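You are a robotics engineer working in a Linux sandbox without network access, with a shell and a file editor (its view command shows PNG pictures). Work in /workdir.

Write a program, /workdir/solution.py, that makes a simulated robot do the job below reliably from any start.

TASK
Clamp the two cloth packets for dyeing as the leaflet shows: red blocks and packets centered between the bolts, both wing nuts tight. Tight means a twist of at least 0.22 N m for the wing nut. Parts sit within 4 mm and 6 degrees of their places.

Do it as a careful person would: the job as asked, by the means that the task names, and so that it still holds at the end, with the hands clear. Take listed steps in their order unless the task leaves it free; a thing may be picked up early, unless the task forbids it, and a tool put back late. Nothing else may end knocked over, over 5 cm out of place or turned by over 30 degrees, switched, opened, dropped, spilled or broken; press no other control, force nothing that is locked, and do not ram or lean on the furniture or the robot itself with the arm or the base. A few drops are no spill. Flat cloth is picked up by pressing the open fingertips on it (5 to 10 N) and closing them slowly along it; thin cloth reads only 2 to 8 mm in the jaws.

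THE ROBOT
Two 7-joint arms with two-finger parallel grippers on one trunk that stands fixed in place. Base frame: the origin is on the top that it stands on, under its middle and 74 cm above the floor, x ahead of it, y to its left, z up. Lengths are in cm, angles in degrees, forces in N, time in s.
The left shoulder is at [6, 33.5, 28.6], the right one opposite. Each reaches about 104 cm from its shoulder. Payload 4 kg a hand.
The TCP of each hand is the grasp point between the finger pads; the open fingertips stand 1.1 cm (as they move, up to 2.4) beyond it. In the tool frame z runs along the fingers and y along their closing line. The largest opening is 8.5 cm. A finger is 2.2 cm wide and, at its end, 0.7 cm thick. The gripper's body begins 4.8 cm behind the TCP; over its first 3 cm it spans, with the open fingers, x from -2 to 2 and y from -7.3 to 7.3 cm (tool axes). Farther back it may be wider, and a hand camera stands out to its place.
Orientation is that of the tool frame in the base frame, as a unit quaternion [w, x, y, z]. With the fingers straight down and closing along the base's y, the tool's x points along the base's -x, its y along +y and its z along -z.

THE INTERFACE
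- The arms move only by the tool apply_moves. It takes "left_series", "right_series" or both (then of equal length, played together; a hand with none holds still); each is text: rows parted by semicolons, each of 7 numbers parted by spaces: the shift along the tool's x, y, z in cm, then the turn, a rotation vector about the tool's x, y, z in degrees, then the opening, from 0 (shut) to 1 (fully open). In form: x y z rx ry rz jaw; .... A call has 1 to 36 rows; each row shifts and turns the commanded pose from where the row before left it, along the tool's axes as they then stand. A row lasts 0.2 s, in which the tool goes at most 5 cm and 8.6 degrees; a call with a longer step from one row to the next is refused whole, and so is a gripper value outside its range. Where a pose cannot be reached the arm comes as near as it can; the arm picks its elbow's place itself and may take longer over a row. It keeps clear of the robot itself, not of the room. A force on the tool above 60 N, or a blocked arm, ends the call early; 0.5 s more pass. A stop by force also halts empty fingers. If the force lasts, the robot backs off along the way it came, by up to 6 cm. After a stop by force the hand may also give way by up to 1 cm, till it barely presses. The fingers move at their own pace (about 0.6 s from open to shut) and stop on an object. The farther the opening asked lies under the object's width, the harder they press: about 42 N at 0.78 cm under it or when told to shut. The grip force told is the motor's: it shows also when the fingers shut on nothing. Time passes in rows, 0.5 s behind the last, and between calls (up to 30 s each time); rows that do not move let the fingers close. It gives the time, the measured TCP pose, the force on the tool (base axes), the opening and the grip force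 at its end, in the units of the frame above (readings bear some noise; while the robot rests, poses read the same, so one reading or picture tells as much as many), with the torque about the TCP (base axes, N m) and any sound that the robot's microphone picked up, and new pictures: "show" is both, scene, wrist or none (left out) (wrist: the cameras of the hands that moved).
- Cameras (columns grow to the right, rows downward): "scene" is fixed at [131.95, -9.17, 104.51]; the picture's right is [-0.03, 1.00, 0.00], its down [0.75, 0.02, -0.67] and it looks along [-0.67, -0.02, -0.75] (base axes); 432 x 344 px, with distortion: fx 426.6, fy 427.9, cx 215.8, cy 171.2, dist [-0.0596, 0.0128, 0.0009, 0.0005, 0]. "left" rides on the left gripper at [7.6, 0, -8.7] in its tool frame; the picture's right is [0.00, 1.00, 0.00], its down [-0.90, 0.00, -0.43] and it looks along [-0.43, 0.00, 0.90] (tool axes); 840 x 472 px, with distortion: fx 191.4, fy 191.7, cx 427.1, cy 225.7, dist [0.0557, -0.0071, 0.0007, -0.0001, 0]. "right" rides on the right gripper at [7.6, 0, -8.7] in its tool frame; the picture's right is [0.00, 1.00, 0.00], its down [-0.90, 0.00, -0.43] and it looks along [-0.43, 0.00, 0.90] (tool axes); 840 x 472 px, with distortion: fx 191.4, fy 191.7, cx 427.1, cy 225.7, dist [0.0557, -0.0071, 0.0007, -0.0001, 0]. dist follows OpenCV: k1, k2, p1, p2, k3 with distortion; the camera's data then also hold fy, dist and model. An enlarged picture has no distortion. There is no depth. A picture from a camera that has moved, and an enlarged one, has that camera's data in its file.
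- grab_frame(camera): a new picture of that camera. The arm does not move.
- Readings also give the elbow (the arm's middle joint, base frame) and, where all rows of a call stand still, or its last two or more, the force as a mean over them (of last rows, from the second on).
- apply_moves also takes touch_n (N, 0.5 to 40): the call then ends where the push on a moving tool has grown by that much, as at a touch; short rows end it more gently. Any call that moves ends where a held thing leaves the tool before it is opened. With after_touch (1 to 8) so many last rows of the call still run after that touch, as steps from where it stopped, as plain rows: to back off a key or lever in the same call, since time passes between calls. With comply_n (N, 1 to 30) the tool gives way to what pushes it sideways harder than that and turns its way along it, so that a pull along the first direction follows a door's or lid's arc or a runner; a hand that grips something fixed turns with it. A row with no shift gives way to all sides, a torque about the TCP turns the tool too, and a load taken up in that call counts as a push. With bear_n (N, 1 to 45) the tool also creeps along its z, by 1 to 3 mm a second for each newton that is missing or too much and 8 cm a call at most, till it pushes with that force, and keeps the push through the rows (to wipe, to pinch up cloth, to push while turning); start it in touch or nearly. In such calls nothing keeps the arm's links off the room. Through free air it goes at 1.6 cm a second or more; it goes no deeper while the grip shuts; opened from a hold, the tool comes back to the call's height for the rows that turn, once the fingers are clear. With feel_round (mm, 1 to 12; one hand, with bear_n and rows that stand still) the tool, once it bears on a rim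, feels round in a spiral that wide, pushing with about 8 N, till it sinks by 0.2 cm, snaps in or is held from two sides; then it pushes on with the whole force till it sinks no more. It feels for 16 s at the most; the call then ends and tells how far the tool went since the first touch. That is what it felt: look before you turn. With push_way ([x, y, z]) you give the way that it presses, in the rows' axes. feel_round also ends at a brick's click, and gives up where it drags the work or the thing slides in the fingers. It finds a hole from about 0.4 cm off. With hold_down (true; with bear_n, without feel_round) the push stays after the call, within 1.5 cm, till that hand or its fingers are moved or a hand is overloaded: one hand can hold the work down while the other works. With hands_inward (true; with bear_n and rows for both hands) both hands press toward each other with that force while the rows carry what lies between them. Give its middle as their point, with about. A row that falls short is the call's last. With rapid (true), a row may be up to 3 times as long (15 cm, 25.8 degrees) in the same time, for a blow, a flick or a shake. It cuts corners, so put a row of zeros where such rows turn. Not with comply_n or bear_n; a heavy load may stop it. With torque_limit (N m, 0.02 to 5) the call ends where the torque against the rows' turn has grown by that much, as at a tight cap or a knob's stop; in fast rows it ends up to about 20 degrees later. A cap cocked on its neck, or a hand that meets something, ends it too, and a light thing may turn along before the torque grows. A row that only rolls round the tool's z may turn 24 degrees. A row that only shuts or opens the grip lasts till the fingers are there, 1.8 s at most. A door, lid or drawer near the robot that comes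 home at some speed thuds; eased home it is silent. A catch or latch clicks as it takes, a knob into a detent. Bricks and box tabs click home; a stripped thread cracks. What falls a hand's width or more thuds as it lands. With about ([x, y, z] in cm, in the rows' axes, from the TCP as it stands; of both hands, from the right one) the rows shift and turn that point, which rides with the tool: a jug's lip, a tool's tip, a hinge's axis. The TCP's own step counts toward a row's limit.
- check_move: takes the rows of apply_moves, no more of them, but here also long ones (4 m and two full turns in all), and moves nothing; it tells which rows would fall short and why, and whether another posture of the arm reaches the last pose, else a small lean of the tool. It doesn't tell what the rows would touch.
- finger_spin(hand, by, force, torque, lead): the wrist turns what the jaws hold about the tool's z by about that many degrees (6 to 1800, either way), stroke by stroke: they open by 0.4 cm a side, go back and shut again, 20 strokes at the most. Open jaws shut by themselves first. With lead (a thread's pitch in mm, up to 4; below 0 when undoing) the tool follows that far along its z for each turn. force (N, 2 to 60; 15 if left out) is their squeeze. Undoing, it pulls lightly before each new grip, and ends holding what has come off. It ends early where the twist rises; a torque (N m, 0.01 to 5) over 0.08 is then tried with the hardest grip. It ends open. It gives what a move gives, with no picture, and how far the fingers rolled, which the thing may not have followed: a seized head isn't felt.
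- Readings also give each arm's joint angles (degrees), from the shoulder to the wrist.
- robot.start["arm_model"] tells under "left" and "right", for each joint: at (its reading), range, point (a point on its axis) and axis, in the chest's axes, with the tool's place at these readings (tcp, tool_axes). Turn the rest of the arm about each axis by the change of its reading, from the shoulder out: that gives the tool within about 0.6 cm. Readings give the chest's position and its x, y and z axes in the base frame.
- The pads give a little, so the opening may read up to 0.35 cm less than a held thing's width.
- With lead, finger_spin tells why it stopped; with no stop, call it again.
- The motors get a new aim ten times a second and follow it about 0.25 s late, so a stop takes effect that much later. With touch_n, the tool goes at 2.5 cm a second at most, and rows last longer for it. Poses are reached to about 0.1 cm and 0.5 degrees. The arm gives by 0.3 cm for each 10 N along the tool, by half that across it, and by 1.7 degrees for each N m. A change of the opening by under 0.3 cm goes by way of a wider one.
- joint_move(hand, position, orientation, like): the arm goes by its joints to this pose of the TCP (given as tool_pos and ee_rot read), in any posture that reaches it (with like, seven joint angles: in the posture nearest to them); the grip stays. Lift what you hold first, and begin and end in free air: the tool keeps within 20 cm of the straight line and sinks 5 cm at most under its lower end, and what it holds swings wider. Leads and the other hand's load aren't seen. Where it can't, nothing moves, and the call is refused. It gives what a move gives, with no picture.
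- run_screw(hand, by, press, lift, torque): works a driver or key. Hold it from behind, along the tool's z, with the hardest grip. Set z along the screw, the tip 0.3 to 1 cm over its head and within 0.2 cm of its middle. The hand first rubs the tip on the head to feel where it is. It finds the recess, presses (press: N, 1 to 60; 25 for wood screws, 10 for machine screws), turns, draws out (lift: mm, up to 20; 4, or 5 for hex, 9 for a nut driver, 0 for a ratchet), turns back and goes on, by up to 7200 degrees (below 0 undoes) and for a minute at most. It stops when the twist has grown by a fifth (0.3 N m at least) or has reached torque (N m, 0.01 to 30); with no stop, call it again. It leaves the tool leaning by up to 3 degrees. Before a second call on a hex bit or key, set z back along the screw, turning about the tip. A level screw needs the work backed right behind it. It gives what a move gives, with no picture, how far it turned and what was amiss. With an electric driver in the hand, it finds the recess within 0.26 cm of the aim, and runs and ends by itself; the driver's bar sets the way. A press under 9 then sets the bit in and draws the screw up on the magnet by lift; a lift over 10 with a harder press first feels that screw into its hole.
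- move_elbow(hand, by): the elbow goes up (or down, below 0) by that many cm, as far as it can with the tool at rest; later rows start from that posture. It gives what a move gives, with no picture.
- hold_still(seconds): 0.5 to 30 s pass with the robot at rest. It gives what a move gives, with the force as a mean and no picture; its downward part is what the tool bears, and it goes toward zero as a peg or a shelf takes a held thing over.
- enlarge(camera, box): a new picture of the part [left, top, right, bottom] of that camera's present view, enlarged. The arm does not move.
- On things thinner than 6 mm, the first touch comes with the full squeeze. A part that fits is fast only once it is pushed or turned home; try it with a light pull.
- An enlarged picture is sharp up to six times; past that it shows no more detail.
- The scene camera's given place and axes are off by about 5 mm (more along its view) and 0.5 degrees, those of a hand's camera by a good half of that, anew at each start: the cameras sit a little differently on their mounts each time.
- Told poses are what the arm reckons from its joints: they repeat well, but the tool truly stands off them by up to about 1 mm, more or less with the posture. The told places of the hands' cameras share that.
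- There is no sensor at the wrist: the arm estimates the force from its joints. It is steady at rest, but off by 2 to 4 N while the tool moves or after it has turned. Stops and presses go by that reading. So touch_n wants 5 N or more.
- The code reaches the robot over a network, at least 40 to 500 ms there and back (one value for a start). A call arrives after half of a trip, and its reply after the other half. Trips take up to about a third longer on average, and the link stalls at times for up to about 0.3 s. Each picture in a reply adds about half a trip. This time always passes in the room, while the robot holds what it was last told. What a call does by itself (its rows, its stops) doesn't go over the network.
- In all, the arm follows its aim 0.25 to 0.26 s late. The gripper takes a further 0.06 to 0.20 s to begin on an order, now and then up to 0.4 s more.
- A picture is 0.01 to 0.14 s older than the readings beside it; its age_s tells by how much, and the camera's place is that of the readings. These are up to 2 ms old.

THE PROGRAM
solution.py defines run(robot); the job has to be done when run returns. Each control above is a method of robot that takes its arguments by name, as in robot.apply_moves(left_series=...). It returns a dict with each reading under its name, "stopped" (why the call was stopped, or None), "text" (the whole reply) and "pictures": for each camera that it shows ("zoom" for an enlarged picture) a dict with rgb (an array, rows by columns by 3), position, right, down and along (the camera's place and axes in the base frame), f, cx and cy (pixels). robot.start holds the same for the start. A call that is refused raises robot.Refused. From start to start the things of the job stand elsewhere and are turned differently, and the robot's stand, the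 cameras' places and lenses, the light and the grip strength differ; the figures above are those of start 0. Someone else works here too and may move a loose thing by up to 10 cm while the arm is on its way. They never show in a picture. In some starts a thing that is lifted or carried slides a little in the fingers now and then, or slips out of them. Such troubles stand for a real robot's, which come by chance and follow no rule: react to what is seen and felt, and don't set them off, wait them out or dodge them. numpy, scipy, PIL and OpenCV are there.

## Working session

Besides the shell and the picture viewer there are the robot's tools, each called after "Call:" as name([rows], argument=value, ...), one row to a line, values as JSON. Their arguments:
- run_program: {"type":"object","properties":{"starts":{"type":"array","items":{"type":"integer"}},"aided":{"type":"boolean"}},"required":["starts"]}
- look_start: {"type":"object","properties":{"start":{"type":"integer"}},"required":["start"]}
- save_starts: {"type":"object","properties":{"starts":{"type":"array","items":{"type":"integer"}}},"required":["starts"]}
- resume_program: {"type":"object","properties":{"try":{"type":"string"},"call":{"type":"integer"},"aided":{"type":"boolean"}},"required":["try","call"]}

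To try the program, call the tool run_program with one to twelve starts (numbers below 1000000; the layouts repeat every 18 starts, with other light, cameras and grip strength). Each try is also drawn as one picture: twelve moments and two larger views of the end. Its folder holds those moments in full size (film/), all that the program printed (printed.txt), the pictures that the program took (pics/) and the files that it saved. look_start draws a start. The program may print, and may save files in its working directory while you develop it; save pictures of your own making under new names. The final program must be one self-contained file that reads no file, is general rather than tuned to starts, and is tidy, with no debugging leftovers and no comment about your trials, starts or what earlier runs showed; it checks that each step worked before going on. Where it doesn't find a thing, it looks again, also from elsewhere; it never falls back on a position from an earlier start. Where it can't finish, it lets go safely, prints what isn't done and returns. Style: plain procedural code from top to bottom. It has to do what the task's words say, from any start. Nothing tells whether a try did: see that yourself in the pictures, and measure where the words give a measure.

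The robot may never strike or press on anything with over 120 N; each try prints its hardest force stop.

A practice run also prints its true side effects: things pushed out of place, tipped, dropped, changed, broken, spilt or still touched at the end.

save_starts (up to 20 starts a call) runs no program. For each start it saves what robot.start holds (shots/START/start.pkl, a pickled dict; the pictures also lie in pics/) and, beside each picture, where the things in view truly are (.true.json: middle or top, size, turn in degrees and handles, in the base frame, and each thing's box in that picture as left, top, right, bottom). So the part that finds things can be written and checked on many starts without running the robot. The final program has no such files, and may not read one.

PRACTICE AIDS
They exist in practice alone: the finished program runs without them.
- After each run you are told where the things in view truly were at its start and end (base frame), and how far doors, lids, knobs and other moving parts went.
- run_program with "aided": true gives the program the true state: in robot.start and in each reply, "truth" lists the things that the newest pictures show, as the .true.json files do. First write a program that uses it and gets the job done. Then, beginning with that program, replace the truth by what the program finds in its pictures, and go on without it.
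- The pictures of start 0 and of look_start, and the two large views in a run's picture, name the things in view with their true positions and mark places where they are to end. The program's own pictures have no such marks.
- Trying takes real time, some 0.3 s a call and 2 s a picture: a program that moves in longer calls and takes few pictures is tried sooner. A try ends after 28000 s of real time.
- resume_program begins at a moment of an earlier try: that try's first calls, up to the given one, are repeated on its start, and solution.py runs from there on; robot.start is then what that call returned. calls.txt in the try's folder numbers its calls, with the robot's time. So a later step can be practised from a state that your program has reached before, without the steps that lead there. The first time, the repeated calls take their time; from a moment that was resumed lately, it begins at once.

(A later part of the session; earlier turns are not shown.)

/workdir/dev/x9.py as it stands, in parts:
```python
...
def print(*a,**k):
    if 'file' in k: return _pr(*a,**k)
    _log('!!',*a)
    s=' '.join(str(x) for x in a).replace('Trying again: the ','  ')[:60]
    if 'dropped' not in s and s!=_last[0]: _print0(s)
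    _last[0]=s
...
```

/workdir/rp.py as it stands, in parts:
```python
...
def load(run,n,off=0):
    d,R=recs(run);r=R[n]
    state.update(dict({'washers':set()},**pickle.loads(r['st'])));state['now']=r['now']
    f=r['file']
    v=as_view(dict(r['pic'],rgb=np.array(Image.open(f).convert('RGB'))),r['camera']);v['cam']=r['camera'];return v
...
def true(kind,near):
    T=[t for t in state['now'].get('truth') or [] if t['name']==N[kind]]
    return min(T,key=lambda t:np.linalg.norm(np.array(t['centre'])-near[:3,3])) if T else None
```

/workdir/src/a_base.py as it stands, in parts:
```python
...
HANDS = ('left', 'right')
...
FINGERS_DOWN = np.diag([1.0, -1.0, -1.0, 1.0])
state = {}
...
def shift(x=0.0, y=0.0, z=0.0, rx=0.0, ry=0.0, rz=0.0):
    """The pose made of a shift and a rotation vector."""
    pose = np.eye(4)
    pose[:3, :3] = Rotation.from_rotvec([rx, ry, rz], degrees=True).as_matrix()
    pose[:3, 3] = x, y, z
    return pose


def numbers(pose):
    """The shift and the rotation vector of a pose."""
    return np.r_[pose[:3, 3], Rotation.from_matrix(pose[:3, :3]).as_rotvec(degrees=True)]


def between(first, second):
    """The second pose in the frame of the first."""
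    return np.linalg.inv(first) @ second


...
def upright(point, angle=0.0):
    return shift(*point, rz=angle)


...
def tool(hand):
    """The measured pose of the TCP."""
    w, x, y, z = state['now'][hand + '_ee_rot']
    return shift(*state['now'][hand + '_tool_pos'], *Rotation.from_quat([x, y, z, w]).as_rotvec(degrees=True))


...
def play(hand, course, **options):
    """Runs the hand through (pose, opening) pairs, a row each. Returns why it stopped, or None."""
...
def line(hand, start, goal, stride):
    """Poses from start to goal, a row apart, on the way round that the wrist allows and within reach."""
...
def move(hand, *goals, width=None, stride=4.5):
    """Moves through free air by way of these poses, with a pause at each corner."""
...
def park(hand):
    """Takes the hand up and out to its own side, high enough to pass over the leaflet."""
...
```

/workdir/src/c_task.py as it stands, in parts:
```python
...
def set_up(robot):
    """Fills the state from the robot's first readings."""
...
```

```bash
cd /workdir; sed -n 420,862p src/c_task.py
```

```text
    move(hand, way_up(hand, CRUISE), stride=3)
    start = tool(hand) @ held
    points = grid(upright(state['base'][:3, 3]), 40, 0.5)
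    local = transform(np.linalg.inv(state['base']), points)
    far = {name: np.linalg.norm(points[..., :2] - state['shoulder'][name][:2], axis=2) for name in HANDS}
    cost = (0.1 * np.linalg.norm(points - start[:3, 3], axis=2) + 0.5 * np.maximum(0, across(hand, points) - 42)
            + 3 * np.maximum(0, far[hand] - 68) + 0.5 * np.maximum(0, 45 - far[hand])
            + 0.3 * np.maximum(0, np.maximum(*far.values()) - 68)
            + 3 * np.maximum(0, np.minimum(19 - abs(local[..., 0]), 11 - abs(local[..., 1]))))
    options = []
    for view in look(hand), look('scene'):
        free = bare_mat(view, points)
        for turn in (0,) if kind in ROUND else (0, -15, 15, -30, 30, -45, 45):
            outside = footprint(kind, heading(start) + turn, 0.5)
            crowded = 100 * (1 - mean_under(free, outside < 3)) + 1000 * (1 - mean_under(free, outside < 1))
            total = cost + abs(turn) / 30 + crowded
            index = np.unravel_index(total.argmin(), total.shape)
            options.append((total[index], upright(points[index], heading(start) + turn)))
    return min(options, key=lambda option: option[0])[1]


def set_down(hand):
    """Lays the held part on a free piece of the mat and returns that place."""
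    kind, held = state['held']
    place = free_place(hand)
    travel(hand, shift(z=3) @ place @ np.linalg.inv(held))
    lower(hand, 3.6, 6, stride=0.2)
    release(hand, KIT[kind][2] + 2)
    move(hand, way_up(hand, CRUISE))
    return place


def stand_up(hand):
    """Sets the held fallen nut down, tipped so far that it drops onto its hub. Returns that place.

    Where the hand's camera would come to lie underneath, the nut is only turned for a better hold.
    """
    held = state['held'][1]
    place = free_place(hand)
    tipping = held[0, 0] > 0
    wing_tips = shift(*transform(held, [0.45, 0, 0.6]))

    def leaning(turn, lean):
        return place @ shift(z=1.8, rz=turn) @ shift(ry=lean) @ FINGERS_DOWN @ np.linalg.inv(wing_tips)

    def cost(pose):
        wrist = pose @ shift(z=-WRIST_TO_TCP)
        cramped = max(0, 38 - apart(wrist, upright(state['shoulder'][hand]))) + max(0, across(hand, wrist[:3, 3]) - 42)
        short = max(0, 8 - spare_reach(hand, pose), 3 - spare_reach(hand, at_height(pose, CRUISE)))
        return 20 * max(0, 3 - clearance(pose, 6)) + cramped + 5 * short + abs(abs(swing(hand, pose)) - 70) / 15

    turn = min(range(0, 360, 10), key=lambda turn: cost(leaning(turn, -LEAN_AFTER if tipping else LEAN_BEFORE)))
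    pose = leaning(turn, -LEAN_AFTER) if tipping else leaning(turn + 180, 0)
    move(hand, straightened(state['aim'][hand], CRUISE), stride=3)
    travel(hand, straightened(pose, CRUISE))
    move(hand, at_height(pose, CRUISE), stride=3)
    raise_elbow(hand)
    move(hand, shift(z=2) @ pose, stride=3)
    lower(hand, 3.5, 6, stride=0.15)
    release(hand, KIT['fallen nut'][2] + 2)
    away = state['aim'][hand] @ shift(z=-3)
    move(hand, away, at_height(away, CRUISE), straightened(pose, CRUISE), stride=3)
    return place


def let_go():
    """Frees the working hand after a mishap and lifts it clear. Returns where it laid a part."""
    laid = None
    for hand in sorted(state['working']):
        if state['held'] and opening(hand) > 0.5:
            laid = set_down(hand)
        elif state['jaw'][hand] < 2.2:
            release(hand, opening(hand) + 1.5)
        state['held'] = None
        move(hand, way_up(hand, CRUISE))
    return laid


def carry(hand, goal):
    """Takes the held part low to the clamp's side, and from there no higher than needed to the goal.

    A washer or a nut goes by way of that side even where it has to rise early.
    """
    def free(poses):
        return list(itertools.takewhile(lambda pose: clearance(pose, opening(hand)) > 0.9, poses))

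    stops = [state['aim'][hand], goal]
    x, y, _ = between(state['base'], stops[0])[:3, 3]
    if abs(x) > 12 or abs(y) > 6:
        beside, along = goal.copy(), between(state['base'], goal)[0, 3]
        beside[:3, 3] = *transform(state['base'], [along, np.sign(y) * 10.5, 0])[:2], stops[0][2, 3]
        corner = (stops[:1] + free(line(hand, stops[0], within_reach(hand, beside), 2)))[-1]
        stops = [corner, beside, goal] if KIT[state['held'][0]][1] < 3 else [corner, goal]
    for z in np.arange(max(goal[2, 3], stops[0][2, 3]), CRUISE + 2):
        raised = [within_reach(hand, at_height(pose, z)) for pose in stops]
        way = [pose for start, end in zip(raised, raised[1:]) for pose in line(hand, start, end, 1.5)]
        if len(free(way)) == len(way):
            break
    move(hand, stops[0], *raised, goal, stride=3)


def seat(hand, held, goal):
    """Lowers the held part onto the goal from just over whatever it has to pass."""
    kind = state['held'][0]
    start = at_height(goal, BOLT_TOP + 0.6 if kind in HOLE_RADIUS else goal[2, 3] + 1.4) @ np.linalg.inv(held)
    move(hand, shift(z=0.6) @ start, start, stride=2)
    for _ in range(2):
        settle(hand, start, 0.045 if kind in HOLE_RADIUS else 0.07)
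        lower(hand, (tool(hand) @ held)[2, 3] - goal[2, 3] + 0.6, 8 if kind == 'bar' else 6)
        if (tool(hand) @ held)[2, 3] < goal[2, 3] + 0.6:
            return
        move(hand, start, stride=1)
    raise RuntimeError('the %s does not go down to its place' % kind)


def offer(hand, kind, level, side):
    """Carries the held part to where the camera sees both it and a bolt.

    A washer or a nut waits off the base, where the fingers could not get at one that has fallen.
    Returns the heading that the part is to have on the clamp, and the side of that bolt.
    """
    place = on_base(side * BOLT_X, BOLT_TOP + 1.2 if kind in HOLE_RADIUS else level + 2)
    away = outward(hand, place)
    if side:
        inward = bearing(place, state['base'])
        facing = toward(away + 125, inward, 20) if kind == 'nut' else toward(away, inward, 100)
        angle, near = facing + FLAT_ANGLE * (kind == 'nut'), side
        waiting = upright(place[:3, 3], toward(facing, inward, 40)) @ shift(-7)
    else:
        angle = away + wrap(heading(state['base']) - away, 180)
        near = 1 if abs(wrap(angle - heading(state['base']))) < 90 else -1
        waiting = place @ shift(y=4 * np.sign(between(state['base'], tool(hand))[1, 3]) * (kind == 'bar'))
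    carry(hand, within_reach(hand, upright(waiting[:3, 3], angle) @ np.linalg.inv(state['held'][1])))
    return angle, near


def put_on(hand, kind, level, side):
    """Brings the held part to its place on the clamp and lets go once it rests there."""
    _, length, width, height = KIT[kind]
    angle, near = offer(hand, kind, level, side)
    pose = tool(hand) @ state['held'][1]
    view = look_at(hand, box(pose, max(length / 2, 2) + 1.2, width / 2 + 1, -0.5, height + 1))
    pose = measure_held(view, kind, pose) if abs(opening(hand) - width) < 0.3 else None
    if pose is None:
        raise RuntimeError('the %s has shifted in the fingers' % kind)
    held = between(tool(hand), pose)
    state['held'] = (kind, held)
    if tilt(held) > {'nut': 6, 'washer': 40}.get(kind, 15):
        raise RuntimeError('the %s sits askew in the fingers' % kind)
    if not fix_bolt(hand, near):
        raise RuntimeError('the bolt is no longer where it was')
    if tilt(held) < 3 or side:
        held = shift(*held[:3, 3]) @ FINGERS_DOWN @ shift(rz=heading(FINGERS_DOWN @ held))

    goal = upright(on_base(side * BOLT_X, level)[:3, 3], angle)
    if kind == 'nut':
        start_nut(hand, held, goal)
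    else:
        seat(hand, held, goal)
        release(hand, width + 1.4)


def in_place(kind, part, goal):
    turned = kind not in ROUND and abs(wrap(heading(part) - heading(goal), 180)) > 3
    return not turned and apart(part, goal) < {'washer': 0.35, 'nut': 0.5}.get(kind, 0.22)


def install(step, carried=False):
    """Fetches the part of this step and puts it in its place, till a look at the clamp shows it there.

    With carried, the part is first sought on the clamp. A part that has fallen may have knocked
    the one under it, so that one is then checked again.
    """
    kind, level, side = STEPS[step]
    guess, offered, troubled, missed = None, carried, False, []
    for _ in range(20):
        try:
            if troubled:
                laid, troubled = let_go(), False
                guess = guess if laid is None else laid
            goal, shape, part, view = on_base(side * BOLT_X, level), kind, None, None
            if carried:
                hand = best_hand(goal, goal)
                part = find_on_clamp(hand, kind, level, side)
                goal, carried = on_base(side * BOLT_X, level), part is not None
            if part is None:
                hand, shape, part, view = find_loose(kind, goal, guess)
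                guess = part
                if offered and step and not side:
                    install(step - 1, carried=True)
                    offered = False
                    continue
                if kind != 'washer' and sum(apart(part, other) < 0.8 for other in missed) >= 2:
                    missed = []
                    guess = push_clear(hand, shape, part)
                    continue
            elif in_place(kind, part, goal):
                return
            if kind == 'bar':
                sight_base(hand)
            missed.append(part)
            held = pick(hand, shape, part, view)
            missed = []
            askew = (tilt(held) > 2 and kind != 'washer') or opening(hand) > KIT[kind][2] + 0.15 or propped(kind, part)
            knocked = view is None and kind in STACK and apart(part, goal) > 0.6
            if shape == 'fallen nut':
                guess = stand_up(hand)
            elif askew or knocked or spare_reach(hand, at_height(goal, CRUISE) @ FINGERS_DOWN) < 0:
                guess = set_down(hand)
            else:
                carried, offered, guess = True, True, None
                put_on(hand, kind, level, side)
        except (RuntimeError, state['robot'].Refused) as trouble:
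            print('Trying again:', trouble)
            troubled = True
    raise LookupError('no way is found to put the %s in its place' % kind)


# ---------------------------------------------------------------- the wing nuts

def rolls(pose, angle, stride, width):
    """A course that rolls the hand about its own axis; above 0 it screws a nut down."""
    turns = np.linspace(0, angle, int(abs(angle) / stride - 1e-6) + 2)[1:]
    return [(pose @ shift(rz=turn), width) for turn in turns]


def round_nut(nut, angle):
    """The tool pose with this heading that has the fingers at the hub of the nut."""
    return upright(nut[:3, 3] + [0, 0, 0.4 + tip_depth(KIT['nut'][2])], angle) @ FINGERS_DOWN


def start_nut(hand, held, goal):
    """Lets the held nut slip onto its bolt and pushes the wings round, so that the thread takes it.

    In a firm grip the nut would jolt the loose clamp as it meets the bolt, and shift the stack.
    """
    start = at_height(goal, BOLT_TOP + 0.35) @ np.linalg.inv(held)
    move(hand, shift(z=0.6) @ start, start, stride=2)
    settle(hand, start, 0.06)
    release(hand, NUT_AJAR)
    grasp = round_nut(goal, heading(start))
    if play(hand, [(grasp, NUT_AJAR)] * 2 + rolls(grasp, 250, 12.5, NUT_AJAR)):
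        raise RuntimeError('the nut does not start on its bolt')
    release(hand, NUT_OPENING)


def reach_nut(hand, side):
    """Brings the open hand round the nut on this bolt."""
    rough = on_base(side * BOLT_X, state['nuts'][side])
    travel(hand, over(hand, rough, outward(hand, rough), CAMERA_X))
    above = look_at(hand, box(rough, 3, 3, 1, 1))
    nut = measure(above, 'nut', rough)
    if nut is None:
        raise RuntimeError('a nut does not show on its bolt')
    middle = outward(hand, nut) + 20
    angle = middle + wrap(heading(nut) - FLAT_ANGLE - middle, 180)
    travel(hand, over(hand, nut, angle, 0, CRUISE - 1), NUT_OPENING)

    # The rays from two places meet at the bore. Its height only checks the count of the turns.
    bore = nut @ shift(z=KIT['nut'][3])
    aside = look_at(hand, box(bore, 2, 2))
    second = find_circle(aside, bore, HOLE_RADIUS['nut'], 0.6)
    if second is None:
        raise RuntimeError('a nut does not show on its bolt')
    eyes = [view['pose'][:3, 3] for view in (above, aside)]
    rays = [found[:3, 3] - eye for found, eye in zip((bore, second), eyes)]
    shares = np.linalg.lstsq(np.column_stack([rays[0], -rays[1]]), eyes[1] - eyes[0], rcond=None)[0]
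    x, y, z = (eyes[0] + shares[0] * rays[0] + eyes[1] + shares[1] * rays[1]) / 2 - [0, 0, KIT['nut'][3]]
    if abs(z - state['nuts'][side]) > 0.22:
        state['nuts'][side] = np.clip(z, NUT_LOW, BOLT_TOP)
    state['base'] = shift(*[x, y] - rough[:2, 3]) @ state['base']

    grasp = round_nut(upright([x, y, state['nuts'][side]]), angle)
    settle(hand, at_height(grasp, CRUISE - 1), 0.1)
    if lower(hand, tool(hand)[2, 3] - grasp[2, 3], 8, stride=0.4) and tool(hand)[2, 3] > grasp[2, 3] + 0.3:
        raise RuntimeError('the fingers met something beside a nut')
    settle(hand, grasp, 0.07)


def grip_nut(hand, width):
    """Shuts the fingers round the nut's hub to this width, half a turn further back if the wrist has run out."""
    aim, course = state['aim'][hand], []
    if swing(hand, aim) < -75:
        course = [(aim, NUT_OPENING)] + rolls(aim, -180, 22.5, NUT_OPENING)
        aim = course[-1][0]
        course.append((aim, NUT_OPENING))
    if play(hand, course + [(aim, width)]) or not 1.2 < opening(hand) < max(width, KIT['nut'][2]) + 0.4:
        raise RuntimeError('the fingers did not close well on a nut')


def run_down(side):
    """Spins the nut down till it is just over its washer, counting the turns.

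    The fingers stay ajar and only push the wings round; a firm grip would drag the loose clamp about.
    """
    bolt = on_base(side * BOLT_X, BOLT_TOP)
    hand = best_hand(bolt, bolt)
    for _ in range(4):
        reach_nut(hand, side)
        angle = (state['nuts'][side] - NUT_LOW) / PITCH * 360
        if angle < 10:
            return
        while angle > 5:
            grip_nut(hand, NUT_AJAR)
            aim = state['aim'][hand]
            stroke = min(angle, swing(hand, aim) + 90)
            lowered = aim @ shift(z=PITCH * stroke / 360)
            if play(hand, [(lowered, NUT_AJAR)] + rolls(lowered, stroke, 20, NUT_AJAR)):
                raise RuntimeError('a nut does not turn freely')
            state['nuts'][side] -= PITCH * stroke / 360
            angle -= stroke
        release(hand, NUT_OPENING)
    raise RuntimeError('a nut does not run down its bolt')


def torque(hand):
    """The torque about the vertical that the tool bears at rest."""
    return np.mean([call('hold_still', seconds=0.5)[hand + '_wrist_torque'][2] for _ in range(2)])


def hold_base(hand, side):
    """Presses the loose base down at one end. The hand leans away from the bar and from the other arm."""
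    sight_base(hand)
    end, nut = on_base(side * 9.8, BASE_TOP + 0.7), on_base(-side * BOLT_X, 0)
    end = end @ shift(rz=90 if between(state['mat'], end)[1, 1] < 0 else -90)
    far, near = (end @ shift(way * 3.8) @ shift(ry=lean) @ shift(-way * 1.1, 0, tip_depth(0)) @ FINGERS_DOWN
                 for way, lean in ((1, 20), (-1, -35)))
    shoulder = upright(state['shoulder'][hand])
    pose = far if apart(end, shoulder) < apart(nut, shoulder) and spare_reach(hand, far) > 2 else near
    travel(hand, pose @ shift(z=-3), 0)
    move(hand, pose, stride=1.5)
    lower(hand, 1.2, 6, stride=0.2)
    downward = [round(float(value), 3) for value in -tool(hand)[2, :3]]
    play(hand, [(state['aim'][hand], 0)] * 5, bear_n=12, push_way=downward, hold_down=True)
    if abs(tool(hand)[2, 3] - pose[2, 3] + 0.7) > 0.45:
        raise RuntimeError('the fingers do not rest on the base')


def turn_nut(hand, side, most):
    """Turns the nut in steps, by this angle at the most. Returns whether it is tight.

    The torque reading drifts as the wrist turns, so the twist is taken from how far the reading
    falls when the fingers open.
    """
    reach_nut(hand, side)
    step = 15
    while step > 0:
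        grip_nut(hand, 0)
        stopped = play(hand, rolls(state['aim'][hand], step, 2.5, 0), torque_limit=TWIST_LIMIT)
        held = torque(hand)
        set_opening(hand, NUT_OPENING)
        twist = held - torque(hand)
        if twist > (TWIST / 2 if stopped else TWIST):
            return True
        most -= step
        step = min(most, 10 if stopped else 20 if twist > 0.15 else 35)
    return False


def tighten(side, most):
    """Turns one nut while the other hand holds the base. Returns whether it is tight."""
    hand, helper = HANDS if on_base(side, 0)[1, 3] > state['base'][1, 3] else HANDS[::-1]
    try:
        hold_base(helper, -side)
        state['working'].discard(helper)
        return turn_nut(hand, side, most)
    finally:
        state['working'].add(helper)
        move(helper, shift(z=0.8) @ state['aim'][helper] @ shift(z=-3), stride=1.5)
        let_go()


def keep_trying(step, *arguments):
    """Does a step at the clamp; after a mishap it finds the clamp anew and repeats the step."""
    for _ in range(3):
        try:
            return step(*arguments)
        except (RuntimeError, state['robot'].Refused) as trouble:
            print('Trying again:', trouble)
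            let_go()
            sight_base(best_hand(state['base'], state['base']))
    return step(*arguments)


def tighten_both():
    """Turns the nuts in turn till one after the other proves tight.

    Neither may run far ahead: a tilted bar squeezes the upper block out of its place.
    """
    other_tight = False
    for index, side in enumerate((-1, 1) * 8):
        tight = keep_trying(tighten, side, 120 if index else 60)
        if tight and other_tight:
            return
        other_tight = tight
    raise RuntimeError('the nuts do not come tight')


# ---------------------------------------------------------------- the job

def set_up(robot):
    """Fills the state from the robot's first readings."""
    start = robot.start
    state.clear()
    state.update(robot=robot, now=dict(start), working=set(HANDS), held=None, base=None, mat=None, top=BASE_TOP,
                 washers=set(), nuts={}, aim={}, jaw={}, shoulder={}, wrist_way={}, lens={}, mount={}, mat_tone={})
    for hand in HANDS:
        arm = start['arm_model'][hand]
        state['shoulder'][hand] = np.add(start['chest position'], np.dot(arm['point'][1], start['chest axes']))
        state['wrist_way'][hand] = -np.sign(np.dot(arm['axis'][6], arm['tool_axes'][2]))
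        state['aim'][hand], state['jaw'][hand], state['mount'][hand] = tool(hand), FULL_OPENING, np.eye(4)
        view = as_view(start['pictures'][hand], hand)
        state['lens'][hand] = dict(view, in_tool=between(tool(hand), view['told']))


def run(robot):
    """Stacks the parts in the leaflet's order, tightens the nuts and takes the hands clear."""
    set_up(robot)
    to_do = [kind for kind, _, _ in STEPS] + ['tightening the nuts']
    try:
        for hand in HANDS:
            park(hand)
        find_base()
        find_mat()
        for step, (kind, level, side) in enumerate(STEPS):
            install(step)
            state['top'] = max(state['top'], level + KIT[kind][3])
            if kind == 'washer':
                state['washers'].add(side)
            if kind == 'nut':
                state['nuts'][side] = NUT_STARTED
                keep_trying(run_down, side)
            to_do.pop(0)
        tighten_both()
        print('Done: the packets are clamped and both wing nuts are tight.')
    except (RuntimeError, LookupError, robot.Refused) as trouble:
        print('Gave up: %s. Not done: %s.' % (trouble, ', '.join(to_do)))
    try:
        let_go()
        for hand in sorted(state['working']):
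            park(hand)
    except (RuntimeError, robot.Refused) as trouble:
        print('The hands could not be taken clear:', trouble)
```

```bash
cd /workdir; cat src/hooks.py; cat build.sh; cat ed.py; cat dev/x9.py; ls runs | tail -15; sed -n 120,175p runs/056_start737/calls.txt | cut -c1-220
```

```text
# ======== development hooks (not in the final program)
import pickle as _pk, time as _time, traceback as _tb
_LOG = open('log.txt', 'w')
_REC = []
np.set_printoptions(precision=2, suppress=True, linewidth=200)
def _log(*a):
    print('%6.1f' % state.get('now', {}).get('t', 0), *a, file=_LOG, flush=True)
def _fmt(v):
    if isinstance(v, np.ndarray) and v.shape == (4, 4):
        if v[2, 2] < 0: n = numbers(v @ FINGERS_DOWN); return 'D[%.2f %.2f %.2f|h%.1f t%.1f]' % (*v[:3, 3], heading(v), tilt(v))
        return '[%.2f %.2f %.2f|h%.1f t%.1f]' % (*v[:3, 3], heading(v), tilt(v))
    if isinstance(v, dict): return 'view%s' % v.get('n', '')
    if isinstance(v, (list, tuple)): return '(' + ' '.join(_fmt(x) for x in v) + ')'
    if isinstance(v, np.ndarray) and v.size > 8: return 'arr'
    if isinstance(v, float): return '%.2f' % v
    return str(v)
_NAMES = {'block': 'resist block', 'white packet': 'cloth packet', 'yellow packet': 'cloth packet', 'bar': 'clamp bar', 'washer': 'steel washer', 'nut': 'wing nut', 'fallen nut': 'wing nut', 'base': 'clamp base'}
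def _true(kind, near):
    T = [t for t in state['now'].get('truth') or [] if t['name'] == _NAMES[kind]]
    if not T or near is None: return ''
    t = min(T, key=lambda t: np.linalg.norm(np.array(t['centre']) - near[:3, 3]))
    return 'TRUE %s y%s t%s z%s' % (t['centre'], t['yaw'], t['tilt'], t['foot_top_z'][0])
_N = [0]
_call0 = call
_prev = {}
def call(name, **a):
    r = _call0(name, **a); _N[0] += 1
    for h in HANDS:
        if h + '_series' in a:
            _log('   #%d' % _N[0], h[0], len(a[h + '_series'].split(';')), {k: v for k, v in a.items() if 'series' not in k} or '', _fmt(tool(h)), 'w', r[h + '_grip_width'], 'F', r[h + '_force'], 'Tz', r[h + '_wrist_torque'][2], 'J', ' '.join('%.0f' % j for j in r[h + '_joint angles']), (r['stopped'] or '')[:150],
                 [l for l in r['text'].split('\n') if not l.startswith(('left', 'right', 'chest', 't:', 'stopped'))] or '')
    if name == 'move_elbow': _log('   #%d ELBOW' % _N[0], a['hand'], _fmt(tool(a['hand'])), r[a['hand'] + '_joint angles'], r[a['hand'] + '_elbow'], r['stopped'], [l for l in r['text'].split('\n') if not l.startswith(('left', 'right', 'chest', 't:', 'stopped'))] or '')
    if name == 'joint_move': _log('   #%d JOINT' % _N[0], a['hand'], _fmt(tool(a['hand'])), r[a['hand'] + '_joint angles'], r['stopped'])
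    if r.get('truth'):
        s = sorted((t['name'][-6:], *t['centre'], t.get('yaw'), t.get('tilt')) for t in r['truth'] if t['name'] in _NAMES.values())
        ch = [x for x in s if x not in _prev]
        _prev.update({x: 1 for x in s})
        if ch: _log('        truth', ' '.join('%s(%s %s %s y%s t%s)' % x for x in ch))
    return r
_as_view0 = as_view
def as_view(picture, camera):
    v = _as_view0(picture, camera); v['n'] = _N[0]
    _REC.append(dict(n=_N[0], camera=camera, pic={k: x for k, x in picture.items() if k != 'rgb'}, now={k: x for k, x in state['now'].items() if k not in ('pictures', 'text', 'arm_model')},
                     st=_pk.dumps({k: state[k] for k in ('base', 'mat', 'top', 'nuts', 'washers', 'held', 'mount', 'mat_tone', 'shoulder')})))
    return v
def _wrap(name):
    f = globals()[name]
    def g(*a, **k):
        t0 = _time.process_time()
        if name in ('install', 'run_down', 'tighten', 'set_down', 'put_on', 'let_go', 'calibrate', 'park'): _log('==', name, _fmt(a))
        r = f(*a, **k)
        x = ''
        if name == 'measure': x = _true(a[1], r if r is not None else a[2])
        if name == 'measure_held': x = 'cm' + ('d ' + str(numbers(between(a[2], r))) if r is not None else '') + ' ' + _true(a[1], a[2])
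        if name in ('fix_base', 'fix_bolt', 'calibrate', 'sight_bolt'): x = _fmt(state['base']) + ' ' + _true('base', state['base'])
        if name == 'reach_nut': x = str(state['nuts'])
        if name == 'find_mat': x = _fmt(state['mat'])
        if name == 'calibrate': x += str(numbers(state['mount'][a[0]]))
        if name == 'fit':
            if a[2]: _log('      fit', a[1], 'share %.2f' % r[1])
        elif name == 'find_circle': _log('      circle', _fmt(a[0]), a[2], _fmt(r))
        else: _log(name, _fmt(a), '->', _fmt(r), x, 'c%.1f' % (_time.process_time() - t0))
        return r
    globals()[name] = g
for _n in 'draw_onto_mat measure_height push_clear still_there free_place install run_down tighten set_down stand_up put_on let_go calibrate measure measure_held fix_base fix_bolt find_mat fit find_circle spot plan_grasp pick reach_nut torque hold_base turn_nut find_on_clamp'.split(): _wrap(_n)
_print0 = print
def print(*a, **k):
    if 'file' not in k: _print0('%.0f' % state['now']['t'], *[str(x)[:110] for x in a]); _log('!!', *a)
    else: _print0(*a, **k)
_run0 = run
def run(robot):
    try: _run0(robot)
    except Exception:
        _log(_tb.format_exc()); _print0(_tb.format_exc()[-400:])
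    _pk.dump(_REC, open('rec.pkl', 'wb'))
#!/bin/bash
cd /workdir; cat src/a_base.py src/b_vision.py src/c_task.py > src/main.py
if [ "$1" = dev ]; then cat src/main.py src/hooks.py $2 > solution.py; else cp src/main.py solution.py; fi
python3 -m py_compile solution.py && python3 -m pyflakes src/main.py 2>/dev/null; wc -l solution.py
def sub(f,a,b):
    f='/workdir/src/'+{'a':'a_base.py','b':'b_vision.py','c':'c_task.py','h':'hooks.py'}[f]
    s=open(f).read();assert s.count(a)==1,(f,a,s.count(a));open(f,'w').write(s.replace(a,b))
def fn(f,name,new):
    import re
    f='/workdir/src/'+{'a':'a_base.py','b':'b_vision.py','c':'c_task.py','h':'hooks.py'}[f]
    s=open(f).read();m=re.search(r'^def %s\(.*?(?=^\n\n(?:def |# -)|\Z)'%name,s,re.S|re.M);assert m,name
    new=new.strip('\n')
    open(f,'w').write(s[:m.start()]+(new+'\n' if new else '')+s[m.end()+(0 if new else 2):])
import random as _r
def truth(kind, near):
    T=[t for t in state['now']['truth'] if t['name']==_NAMES[kind]]
    return min(T, key=lambda t: np.linalg.norm(np.array(t['centre'])-near[:3,3])) if T else None
def rel(t):
    if t is None: return 'unseen'
    p=transform(np.linalg.inv(at_height(state['base'],0)),t['centre'])
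    return '(%.1f %.1f z%.1f y%.0f t%s)'%(*p,wrap(t['yaw']-heading(state['base']),180),t['tilt'])
_carry=carry
_done=set()
_inst=install
_cur=[None]
def install(step,carried=False):
    if not carried: _cur[0]=step
    return _inst(step,carried)
_play=play
def carry(hand,goal):
    global play
    kind=state['held'][0]
    if _cur[0] in _done or KIT[kind][1]>3 or _cur[0]==5: return _carry(hand,goal)
    _done.add(_cur[0])
    if kind=='washer' and _cur[0]==6:
        _carry(hand,goal)
        side=STEPS[_cur[0]][2]
        at=upright(transform(state['base'],[side*(8+_r.choice([-3,-1.3,1.1,1.5,1.9])),_r.uniform(-.6,.6),13-MAT_TOP]),heading(tool(hand)@state['held'][1]))
        move(hand,at@np.linalg.inv(state['held'][1]),stride=2)
        set_opening(hand,5); state['held']=None; call('hold_still',seconds=1); look(hand)
        _print0('DROP %s from (%.1f %.1f %.1f) to'%(kind,*between(at_height(state['base'],0),at)[:3,3]),rel(truth(kind,at)))
        raise RuntimeError('dropped')
    def cut(h,course,**o):
        global play
        play=_play
        i=_r.choice(list(range(max(0,len(course)-8),len(course)))+[len(course)-1]*8)
        _play(h,course[:i+1]); at=tool(h)@state['held'][1]
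        set_opening(h,5); state['held']=None; call('hold_still',seconds=1); look(h)
        p=between(at_height(state['base'],0),at)[:3,3]
        _print0('DROP %s from (%.1f %.1f %.1f) to'%(kind,*p),rel(truth(kind,at)))
        raise RuntimeError('dropped')
    play=cut
    return _carry(hand,goal)
_pr=print
_last=[None]
def print(*a,**k):
    if 'file' in k: return _pr(*a,**k)
    _log('!!',*a)
    s=' '.join(str(x) for x in a).replace('Trying again: the ','  ')[:60]
    if 'dropped' not in s and s!=_last[0]: _print0(s)
    _last[0]=s
def tighten_both(): pass
def run_down(side): pass
053_start601
054_start606
055_start603
056_start732
056_start733
056_start734
056_start735
056_start736
056_start737
056_start738
056_start739
056_start740
056_start741
056_start742
056_start743
120 235.5 s enlarge
121 239.9 s apply_moves
122 248.2 s joint_move
123 252.0 s apply_moves
124 253.3 s apply_moves
125 254.9 s apply_moves
126 255.1 s enlarge
127 257.5 s apply_moves
128 258.9 s apply_moves
129 260.7 s apply_moves
130 260.9 s enlarge
131 262.7 s apply_moves
132 262.9 s grab_frame
133 266.5 s apply_moves
134 268.0 s move_elbow
135 270.2 s apply_moves
136 271.5 s apply_moves
137 273.1 s apply_moves
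138 276.8 s apply_moves
139 284.0 s joint_move
140 287.3 s apply_moves
141 288.7 s apply_moves
142 289.5 s apply_moves
143 290.8 s apply_moves
144 291.7 s apply_moves
145 292.9 s apply_moves
146 293.8 s apply_moves
147 295.1 s apply_moves
148 295.9 s apply_moves
149 297.2 s apply_moves
150 298.1 s apply_moves
151 299.3 s apply_moves
152 300.2 s apply_moves
153 301.4 s apply_moves
154 302.3 s apply_moves
155 303.6 s apply_moves
156 304.6 s apply_moves
157 305.9 s apply_moves
158 306.7 s apply_moves
159 308.0 s apply_moves
160 308.9 s apply_moves
161 310.2 s apply_moves
162 311.1 s apply_moves
163 312.3 s apply_moves
164 313.2 s apply_moves
165 314.5 s apply_moves
166 315.4 s apply_moves
167 316.6 s apply_moves
168 317.5 s apply_moves
169 320.6 s apply_moves
```

```bash
cd /workdir; cat runs/056_start737/printed.txt | cut -c1-250 | head -60; ls runs/056_start737; python3 - <<'E'
import pickle,glob,numpy as np
p=sorted(glob.glob('shots/*/start.pkl'))[0]
s=pickle.load(open(p,'rb'))
np.set_printoptions(precision=2,suppress=True)
for k,v in s['arm_model']['right'].items(): print(k,np.array(v))
print(s['chest position'])
E
```

```text
Trying again: the block is no longer where it was
Trying again: the fingers met something beside the block
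Trying again: the fingers met something beside the block
Trying again: a move fell short
Trying again: a move fell short
Trying again: a move fell short
Trying again: a move fell short
Trying again: a move fell short
Trying again: a move fell short
Trying again: a move fell short
Trying again: a move fell short
Trying again: a move fell short
Trying again: a move fell short
Trying again: a move fell short
Trying again: a move fell short
Trying again: a move fell short
Trying again: a move fell short
Trying again: a move fell short
Trying again: a move fell short
Gave up: no way is found to put the block in its place. Not done: block, bar, washer, washer, nut, nut, tightening the nuts.
calls.txt
film
film.png
pics
printed.txt
solution.py
at [-39.27  28.71 -74.46  82.74  27.53  88.85 146.29]
range [[-175.  175.]
 [-126.  126.]
 [-175.  175.]
 [   2.  145.]
 [-175.  175.]
 [-117.  117.]
 [-175.  175.]]
point [[  6.   -33.   -12.83]
 [  5.66 -33.42   0.  ]
 [ 13.08 -40.31  18.46]
 [ 20.59 -46.23  37.2 ]
 [ 37.63 -34.21  37.15]
 [ 46.44 -28.33  36.97]
 [ 46.47 -28.28  20.22]]
axis [[ 0.    0.    1.  ]
 [ 0.63  0.77  0.  ]
 [-0.37  0.3  -0.88]
 [-0.48  0.74  0.46]
 [-0.83 -0.55  0.02]
 [-0.55  0.83  0.  ]
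 [-0.   -0.    1.  ]]
slides [False False False False False False False]
tcp [ 46.5  -28.24   6.02]
tool_axes [[-1.  0. -0.]
 [ 0.  1.  0.]
 [ 0.  0. -1.]]
[0.02, 0.0, 28.59]
```

```bash
cd /workdir; sed -n 1,310p src/b_vision.py | grep -n "^def \|^    \"\"\"" | head -80; ls runs | grep -i "start\(17\|395\|413\|431\|377\|215\|737\|719\)$"; python3 - <<'E'
import json,glob
for f in sorted(glob.glob('shots/17/pics/*scene.true.json')):
    for t in json.load(open(f)) if isinstance(json.load(open(f)),list) else json.load(open(f)).get('things',[]):
        print(t['name'],t.get('centre'),t.get('yaw'))
E
```

```text
5:def as_view(picture, camera):
6:    """A picture with the corrected pose of its camera and a mask for each tone."""
26:def project(view, points):
27:    """The pixels that show these points; far outside the picture for what lies out of sight."""
38:def sample(image, pixels):
42:def shows(view, layer, points):
43:    """What a layer of the view (a tone's mask, or 'rgb') holds at this grid of points."""
47:def grid(pose, half, cell):
48:    """The points of a square in the pose's x-y plane; rows run along y, columns along x."""
54:def box(pose, half_x, half_y, low=0.0, high=0.0):
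58:def look(camera):
62:def look_at(hand, points):
63:    """An enlarged picture of these points from the hand's camera."""
75:def circle(radius, z=0.0, x=0.0):
80:def bodies(kind):
81:    """The convex pieces of a part, each as its corners."""
91:def holes(kind):
92:    """The upper rims of a part's holes."""
97:def outline(view, pose, pieces, rims):
98:    """Points on the pieces' joint silhouette and on the rims, and their normals in the picture."""
120:def fit(view, tone, pieces, rims, start, give, bands):
121:    """Fits a shape to the edges of a tone's mask, or to any edges if the tone is 'rgb'.
125:    """
151:def find_circle(view, near, radius, reach, bore=None):
152:    """The circle of this radius in the plane of the pose near, within reach of it, or None.
155:    """
176:def footprint(kind, angle, cell):
177:    """On a grid round the part's middle, how far each cell lies outside the part."""
183:def mean_under(image, mask):
187:def off_clamp(view):
188:    """A mask of the pixels in which the clamp, as far as it is built, does not show."""
196:def spot(view, kind, near, half, loose=False):
197:    """Rough poses of a part that lies at the height of near and within half of it, the best first.
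200:    """
228:def long_axis(points):
229:    """The direction in which these points spread the most."""
234:def wing_angle(view, nut):
235:    """The direction of a nut's wings in a picture from above, or None unless both show as thin blades."""
246:def measure_fallen(view, rough):
247:    """The place to grip a nut that lies on its side across its wings, with x away from its hub, or None."""
259:def measure(view, kind, rough, reach=0.9):
260:    """The exact pose of a part that lies flat near the rough pose, or None."""
275:def measure_height(view, kind, flat):
276:    """The pose of a loose part, raised if it shows so large that it rests on another; None if it fits ill."""
284:def measure_held(view, kind, pose):
285:    """The exact pose of a part that the fingers took at this pose, or None if it is far from it."""
025_start377
041_start413
041_start431
056_start737
resist block [38.5, -23.0, 1.8] 45.0
cloth packet [23.0, -15.6, 1.9] 47.0
cloth packet [29.7, -19.8, 1.9] 41.0
resist block [32.9, -29.4, 1.8] 45.0
clamp bar [53.0, -10.6, 1.9] 47.0
steel washer [66.1, 4.6, 2.0] 45.0
steel washer [60.5, 10.2, 2.0] 45.0
wing nut [71.8, 10.2, 2.2] 65.0
wing nut [67.1, 14.5, 2.2] 65.0
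clamp leaflet [31.2, 23.1, 13.3] 46.0
clamp base [43.5, -1.1, 6.4] 45.0
project board [46.3, -3.9, 1.0] 45.0
yellow t-shirt [74.1, 49.0, 3.2] None
```

```bash
cd /workdir; cat > dev/x10.py <<'E'
def run(robot):
    set_up(robot)
    hand='right'
    for h in HANDS: park(h)
    sh=state['shoulder'][hand]
    out=open('out.txt','w')
    def P(r,a,z,turn=0,lean=0):
        return upright([sh[0]+r*np.cos(np.radians(a)),sh[1]+r*np.sin(np.radians(a)),z],a)@shift(ry=lean)@shift(rz=turn)@FINGERS_DOWN
    for a in 0,35:
        for turn in 0,90:
            move(hand,P(28,a,18,turn))
            for r in 20,17,15,13,11,9:
                st=play(hand,[(p,8.5) for p in line(hand,state['aim'][hand],P(r,a,18,turn),3)])
                print('a',a,'turn',turn,'r',r,'miss',np.round(numbers(between(P(r,a,18,turn),tool(hand))),1),st,state['now'][hand+'_joint angles'],file=out,flush=True)
                if r==11:
                    print(state['now']['text'][-300:],file=out)
    move(hand,P(28,0,18))
    for a in 0,35:
      for r,lean,turn in (25,0,0),(24,0,0),(23,0,0),(19,12,0),(19,12,180),(15,20,0),(15,20,180),(12,30,0),(15,20,90):
        d=numbers(between(state['aim'][hand],P(r,a,3.3,turn*0.8,lean)))
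        t=robot.check_move(right_series=' '.join('%.2f'%v for v in d)+' 1')['text']
        print('a',a,'r',r,'lean',lean,'turn',turn,[l for l in t.split('\n') if not l.startswith(('left_','right_','chest','t:'))],file=out,flush=True)
E
cat src/a_base.py src/b_vision.py src/c_task.py dev/x10.py > solution.py
```

```text
(no output)
```

Call:
run_program(starts=[17])

```text
start 17: the program ran to its end; ended at 54 s after 49 calls; force stops 0; side effects: none; picture: runs/057_start17/film.png
truly, at the start (base frame, cm): resist block middle [38.5, -23.0, 1.8], turned 45.0 degrees; cloth packet middle [23.0, -15.6, 1.9], turned 47.0 degrees; cloth packet middle [29.7, -19.8, 1.9], turned 41.0 degrees; resist block middle [32.9, -29.4, 1.8], turned 45.0 degrees; clamp bar middle [53.0, -10.6, 1.9], turned 47.0 degrees; steel washer middle [66.1, 4.6, 2.0], turned 45.0 degrees; steel washer middle [60.5, 10.2, 2.0], turned 45.0 degrees; wing nut middle [71.8, 10.2, 2.2], turned 65.0 degrees; wing nut middle [67.1, 14.5, 2.2], turned 65.0 degrees; clamp leaflet middle [31.2, 23.1, 13.3], turned 46.0 degrees; clamp base middle [43.5, -1.1, 6.4], turned 45.0 degrees; project board middle [46.3, -3.9, 1.0], turned 45.0 degrees; yellow t-shirt middle [74.1, 49.0, 3.2], its own corners (two of the hem, then the upper outer ends) [[80.0, 43.8, 0.1], [74.3, 48.3, 0.1], [77.6, 59.5, 0.1], [72.5, 39.7, 0.1]], the middle of its top edge [69.8, 56.5, 0.5], 20% lying open
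truly, at the end (base frame, cm): resist block middle [38.5, -23.0, 1.8], turned 45.0 degrees; cloth packet middle [23.0, -15.6, 1.9], turned 47.0 degrees; cloth packet middle [29.7, -19.8, 1.9], turned 41.0 degrees; resist block middle [32.9, -29.4, 1.8], turned 45.0 degrees; clamp bar middle [53.0, -10.6, 1.9], turned 47.0 degrees; steel washer middle [66.1, 4.6, 2.0], turned 45.0 degrees; steel washer middle [60.5, 10.2, 2.0], turned 45.0 degrees; wing nut middle [71.8, 10.2, 2.2], turned 65.0 degrees; wing nut middle [67.1, 14.5, 2.2], turned 65.0 degrees; project board middle [46.3, -3.9, 1.0], turned 45.0 degrees; clamp base middle [43.5, -1.1, 6.4], turned 45.0 degrees; clamp leaflet middle [31.2, 23.1, 13.3], turned 46.0 degrees; yellow t-shirt middle [74.1, 49.0, 3.2], its own corners (two of the hem, then the upper outer ends) [[80.0, 43.8, 0.1], [74.3, 48.3, 0.1], [77.6, 59.5, 0.1], [72.5, 39.7, 0.1]], the middle of its top edge [69.8, 56.5, 0.5], 20% lying open; yarn cake middle [47.7, 72.5, 3.0], turned 18.0 degrees
```

```bash
cd /workdir; cat runs/057_start17/out.txt | cut -c1-420
```

```text
a 0 turn 0 r 20 miss [-0.  -0.   0.1 -0.2  0.2  0.1] None [-14.8, -4.0, -12.4, 137.4, -1.0, 46.3, 3.1]
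a 0 turn 0 r 17 miss [-0.  -0.   0.  -0.1  0.1  0. ] None [-15.1, -8.8, -11.3, 141.0, -2.2, 47.5, 5.4]
a 0 turn 0 r 15 miss [ 0.  -0.   0.  -0.2  0.1  0. ] None [-18.2, -12.2, -12.6, 143.2, -3.3, 48.7, 8.0]
a 0 turn 0 r 13 miss [-0.  -0.   0.  -0.2  0.   0. ] None [-29.6, -16.4, -19.2, 145.0, -6.7, 50.7, 15.4]
a 0 turn 0 r 11 miss [ 1.8 -0.   0.  -0.2  0.   0. ] None [-44.1, -18.5, -28.2, 145.0, -10.8, 51.9, 23.9]
 out of reach, approached as far as the arm can: row 1 (row 1: joint 4 at its end (1 is at the shoulder); short by 1.8 cm and 0.0 degrees)
right joints allow a turn about the tool's z of: [60.0, -60.0]
chest position: [0.01, 0.0, 28.57]
chest axes: [[1.0, 0.0, 0.0], [0.0, 1.0, 0.0], [0.0, 0.0, 1.0]]
a 0 turn 0 r 9 miss [ 3.6 -0.   0.  -0.2  0.   0. ] None [-55.6, -21.3, -34.1, 145.0, -14.4, 53.7, 31.9]
a 0 turn 90 r 20 miss [-0.  -0.   0.  -0.2  0.  -0.1] None [-50.4, -4.5, -44.4, 136.6, -4.3, 46.6, 99.1]
a 0 turn 90 r 17 miss [-0.   0.  -0.  -0.1  0.1 -0. ] None [-50.1, -10.9, -38.9, 140.2, -9.3, 48.6, 107.9]
a 0 turn 90 r 15 miss [-0.  -0.  -0.1 -0.1  0.1 -0. ] None [-50.9, -15.3, -35.9, 142.5, -11.6, 50.5, 113.5]
a 0 turn 90 r 13 miss [-0.   0.  -0.   0.   0.2 -0. ] None [-21.5, -15.9, -12.7, 145.1, -4.7, 50.5, 102.3]
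a 0 turn 90 r 11 miss [-0.   2.  -0.   0.4 -0.1 -0. ] None [-21.6, -15.5, -13.5, 144.9, -4.4, 50.7, 101.4]
d out of reach, approached as far as the arm can: row 1 (row 1: joint 4 at its end (1 is at the shoulder); short by 2.0 cm and 0.0 degrees)
right joints allow a turn about the tool's z of: [0.0, -40.0]
chest position: [0.01, 0.0, 28.57]
chest axes: [[1.0, 0.0, 0.0], [0.0, 1.0, 0.0], [0.0, 0.0, 1.0]]
a 0 turn 90 r 9 miss [-0.   4.  -0.   0.4 -0.1 -0. ] None [-21.6, -15.5, -13.5, 144.9, -4.4, 50.7, 101.4]
a 35 turn 0 r 20 miss [ 0.  -0.1  0.1  0.4 -0.  -0.3] None [-55.8, -17.8, -69.5, 136.5, -21.7, 52.2, 36.2]
a 35 turn 0 r 17 miss [ 0.  -0.   0.   0.3 -0.  -0.2] None [-48.4, -22.4, -57.1, 140.2, -23.3, 54.9, 42.6]
a 35 turn 0 r 15 miss [ 0.  -0.1 -0.   0.3 -0.  -0.2] None [-44.1, -25.0, -49.5, 142.4, -22.9, 56.8, 45.7]
a 35 turn 0 r 13 miss [ 0.  -0.   0.   0.4 -0.  -0.2] None [-40.9, -27.5, -42.6, 144.7, -21.8, 58.5, 48.8]
a 35 turn 0 r 11 miss [ 1.6 -0.1  0.   0.3 -0.  -0.2] None [-43.4, -29.8, -42.0, 145.0, -22.6, 60.2, 52.4]
ight hand out of reach, approached as far as the arm can: row 1 (row 1: the arm would meet the robot's body; short by 1.5 cm and 0.0 degrees)
right joints allow a turn about the tool's z of: [0.0, 0.0]
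chest position: [0.01, 0.0, 28.57]
chest axes: [[1.0, 0.0, 0.0], [0.0, 1.0, 0.0], [0.0, 0.0, 1.0]]
a 35 turn 0 r 9 miss [ 3.6 -0.1 -0.   0.3 -0.1 -0.2] None [-43.5, -29.6, -42.0, 145.0, -22.5, 60.2, 52.3]
a 35 turn 90 r 20 miss [-0.  -0.   0.1  0.1  0.1  0. ] None [-59.7, 15.1, -103.9, 136.4, 19.4, 49.1, 67.2]
a 35 turn 90 r 17 miss [-0.1 -0.   0.   0.1  0.1  0. ] None [-66.6, 21.1, -116.2, 140.1, 24.0, 52.1, 58.5]
a 35 turn 90 r 15 miss [-0.  -0.  -0.   0.2  0.2  0. ] None [-70.5, 24.0, -123.1, 142.4, 24.7, 54.1, 54.8]
a 35 turn 90 r 13 miss [-0.   0.6 -0.   0.2  0.   0. ] None [-72.6, 26.1, -127.4, 143.9, 24.9, 55.5, 52.4]
a 35 turn 90 r 11 miss [-0.   2.6 -0.   0.3 -0.   0. ] None [-72.5, 26.0, -127.2, 143.8, 24.8, 55.6, 52.5]
ight hand out of reach, approached as far as the arm can: row 1 (row 1: the arm would meet the robot's body; short by 2.6 cm and 0.0 degrees)
right joints allow a turn about the tool's z of: [0.0, 0.0]
chest position: [0.01, 0.0, 28.57]
chest axes: [[1.0, 0.0, 0.0], [0.0, 1.0, 0.0], [0.0, 0.0, 1.0]]
a 35 turn 90 r 9 miss [-0.   4.6 -0.   0.3  0.1  0. ] None [-72.5, 26.0, -127.2, 143.8, 24.8, 55.6, 52.5]
a 0 r 25 lean 0 turn 0 ['every row is in reach']
a 0 r 24 lean 0 turn 0 ['every row is in reach']
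a 0 r 23 lean 0 turn 0 ['every row is in reach']
a 0 r 19 lean 12 turn 0 ['every row is in reach']
a 0 r 19 lean 12 turn 180 ['every row is in reach']
a 0 r 15 lean 20 turn 0 ['every row is in reach']
a 0 r 15 lean 20 turn 180 ['every row is in reach']
a 0 r 12 lean 30 turn 0 ['every row is in reach']
a 0 r 15 lean 20 turn 90 ['every row is in reach']
a 35 r 25 lean 0 turn 0 ['every row is in reach']
a 35 r 24 lean 0 turn 0 ['every row is in reach']
a 35 r 23 lean 0 turn 0 ['every row is in reach']
a 35 r 19 lean 12 turn 0 ['every row is in reach']
a 35 r 19 lean 12 turn 180 ['every row is in reach']
a 35 r 15 lean 20 turn 0 ['every row is in reach']
a 35 r 15 lean 20 turn 180 ['every row is in reach']
a 35 r 12 lean 30 turn 0 ['every row is in reach']
a 35 r 15 lean 20 turn 90 ['every row is in reach']
```

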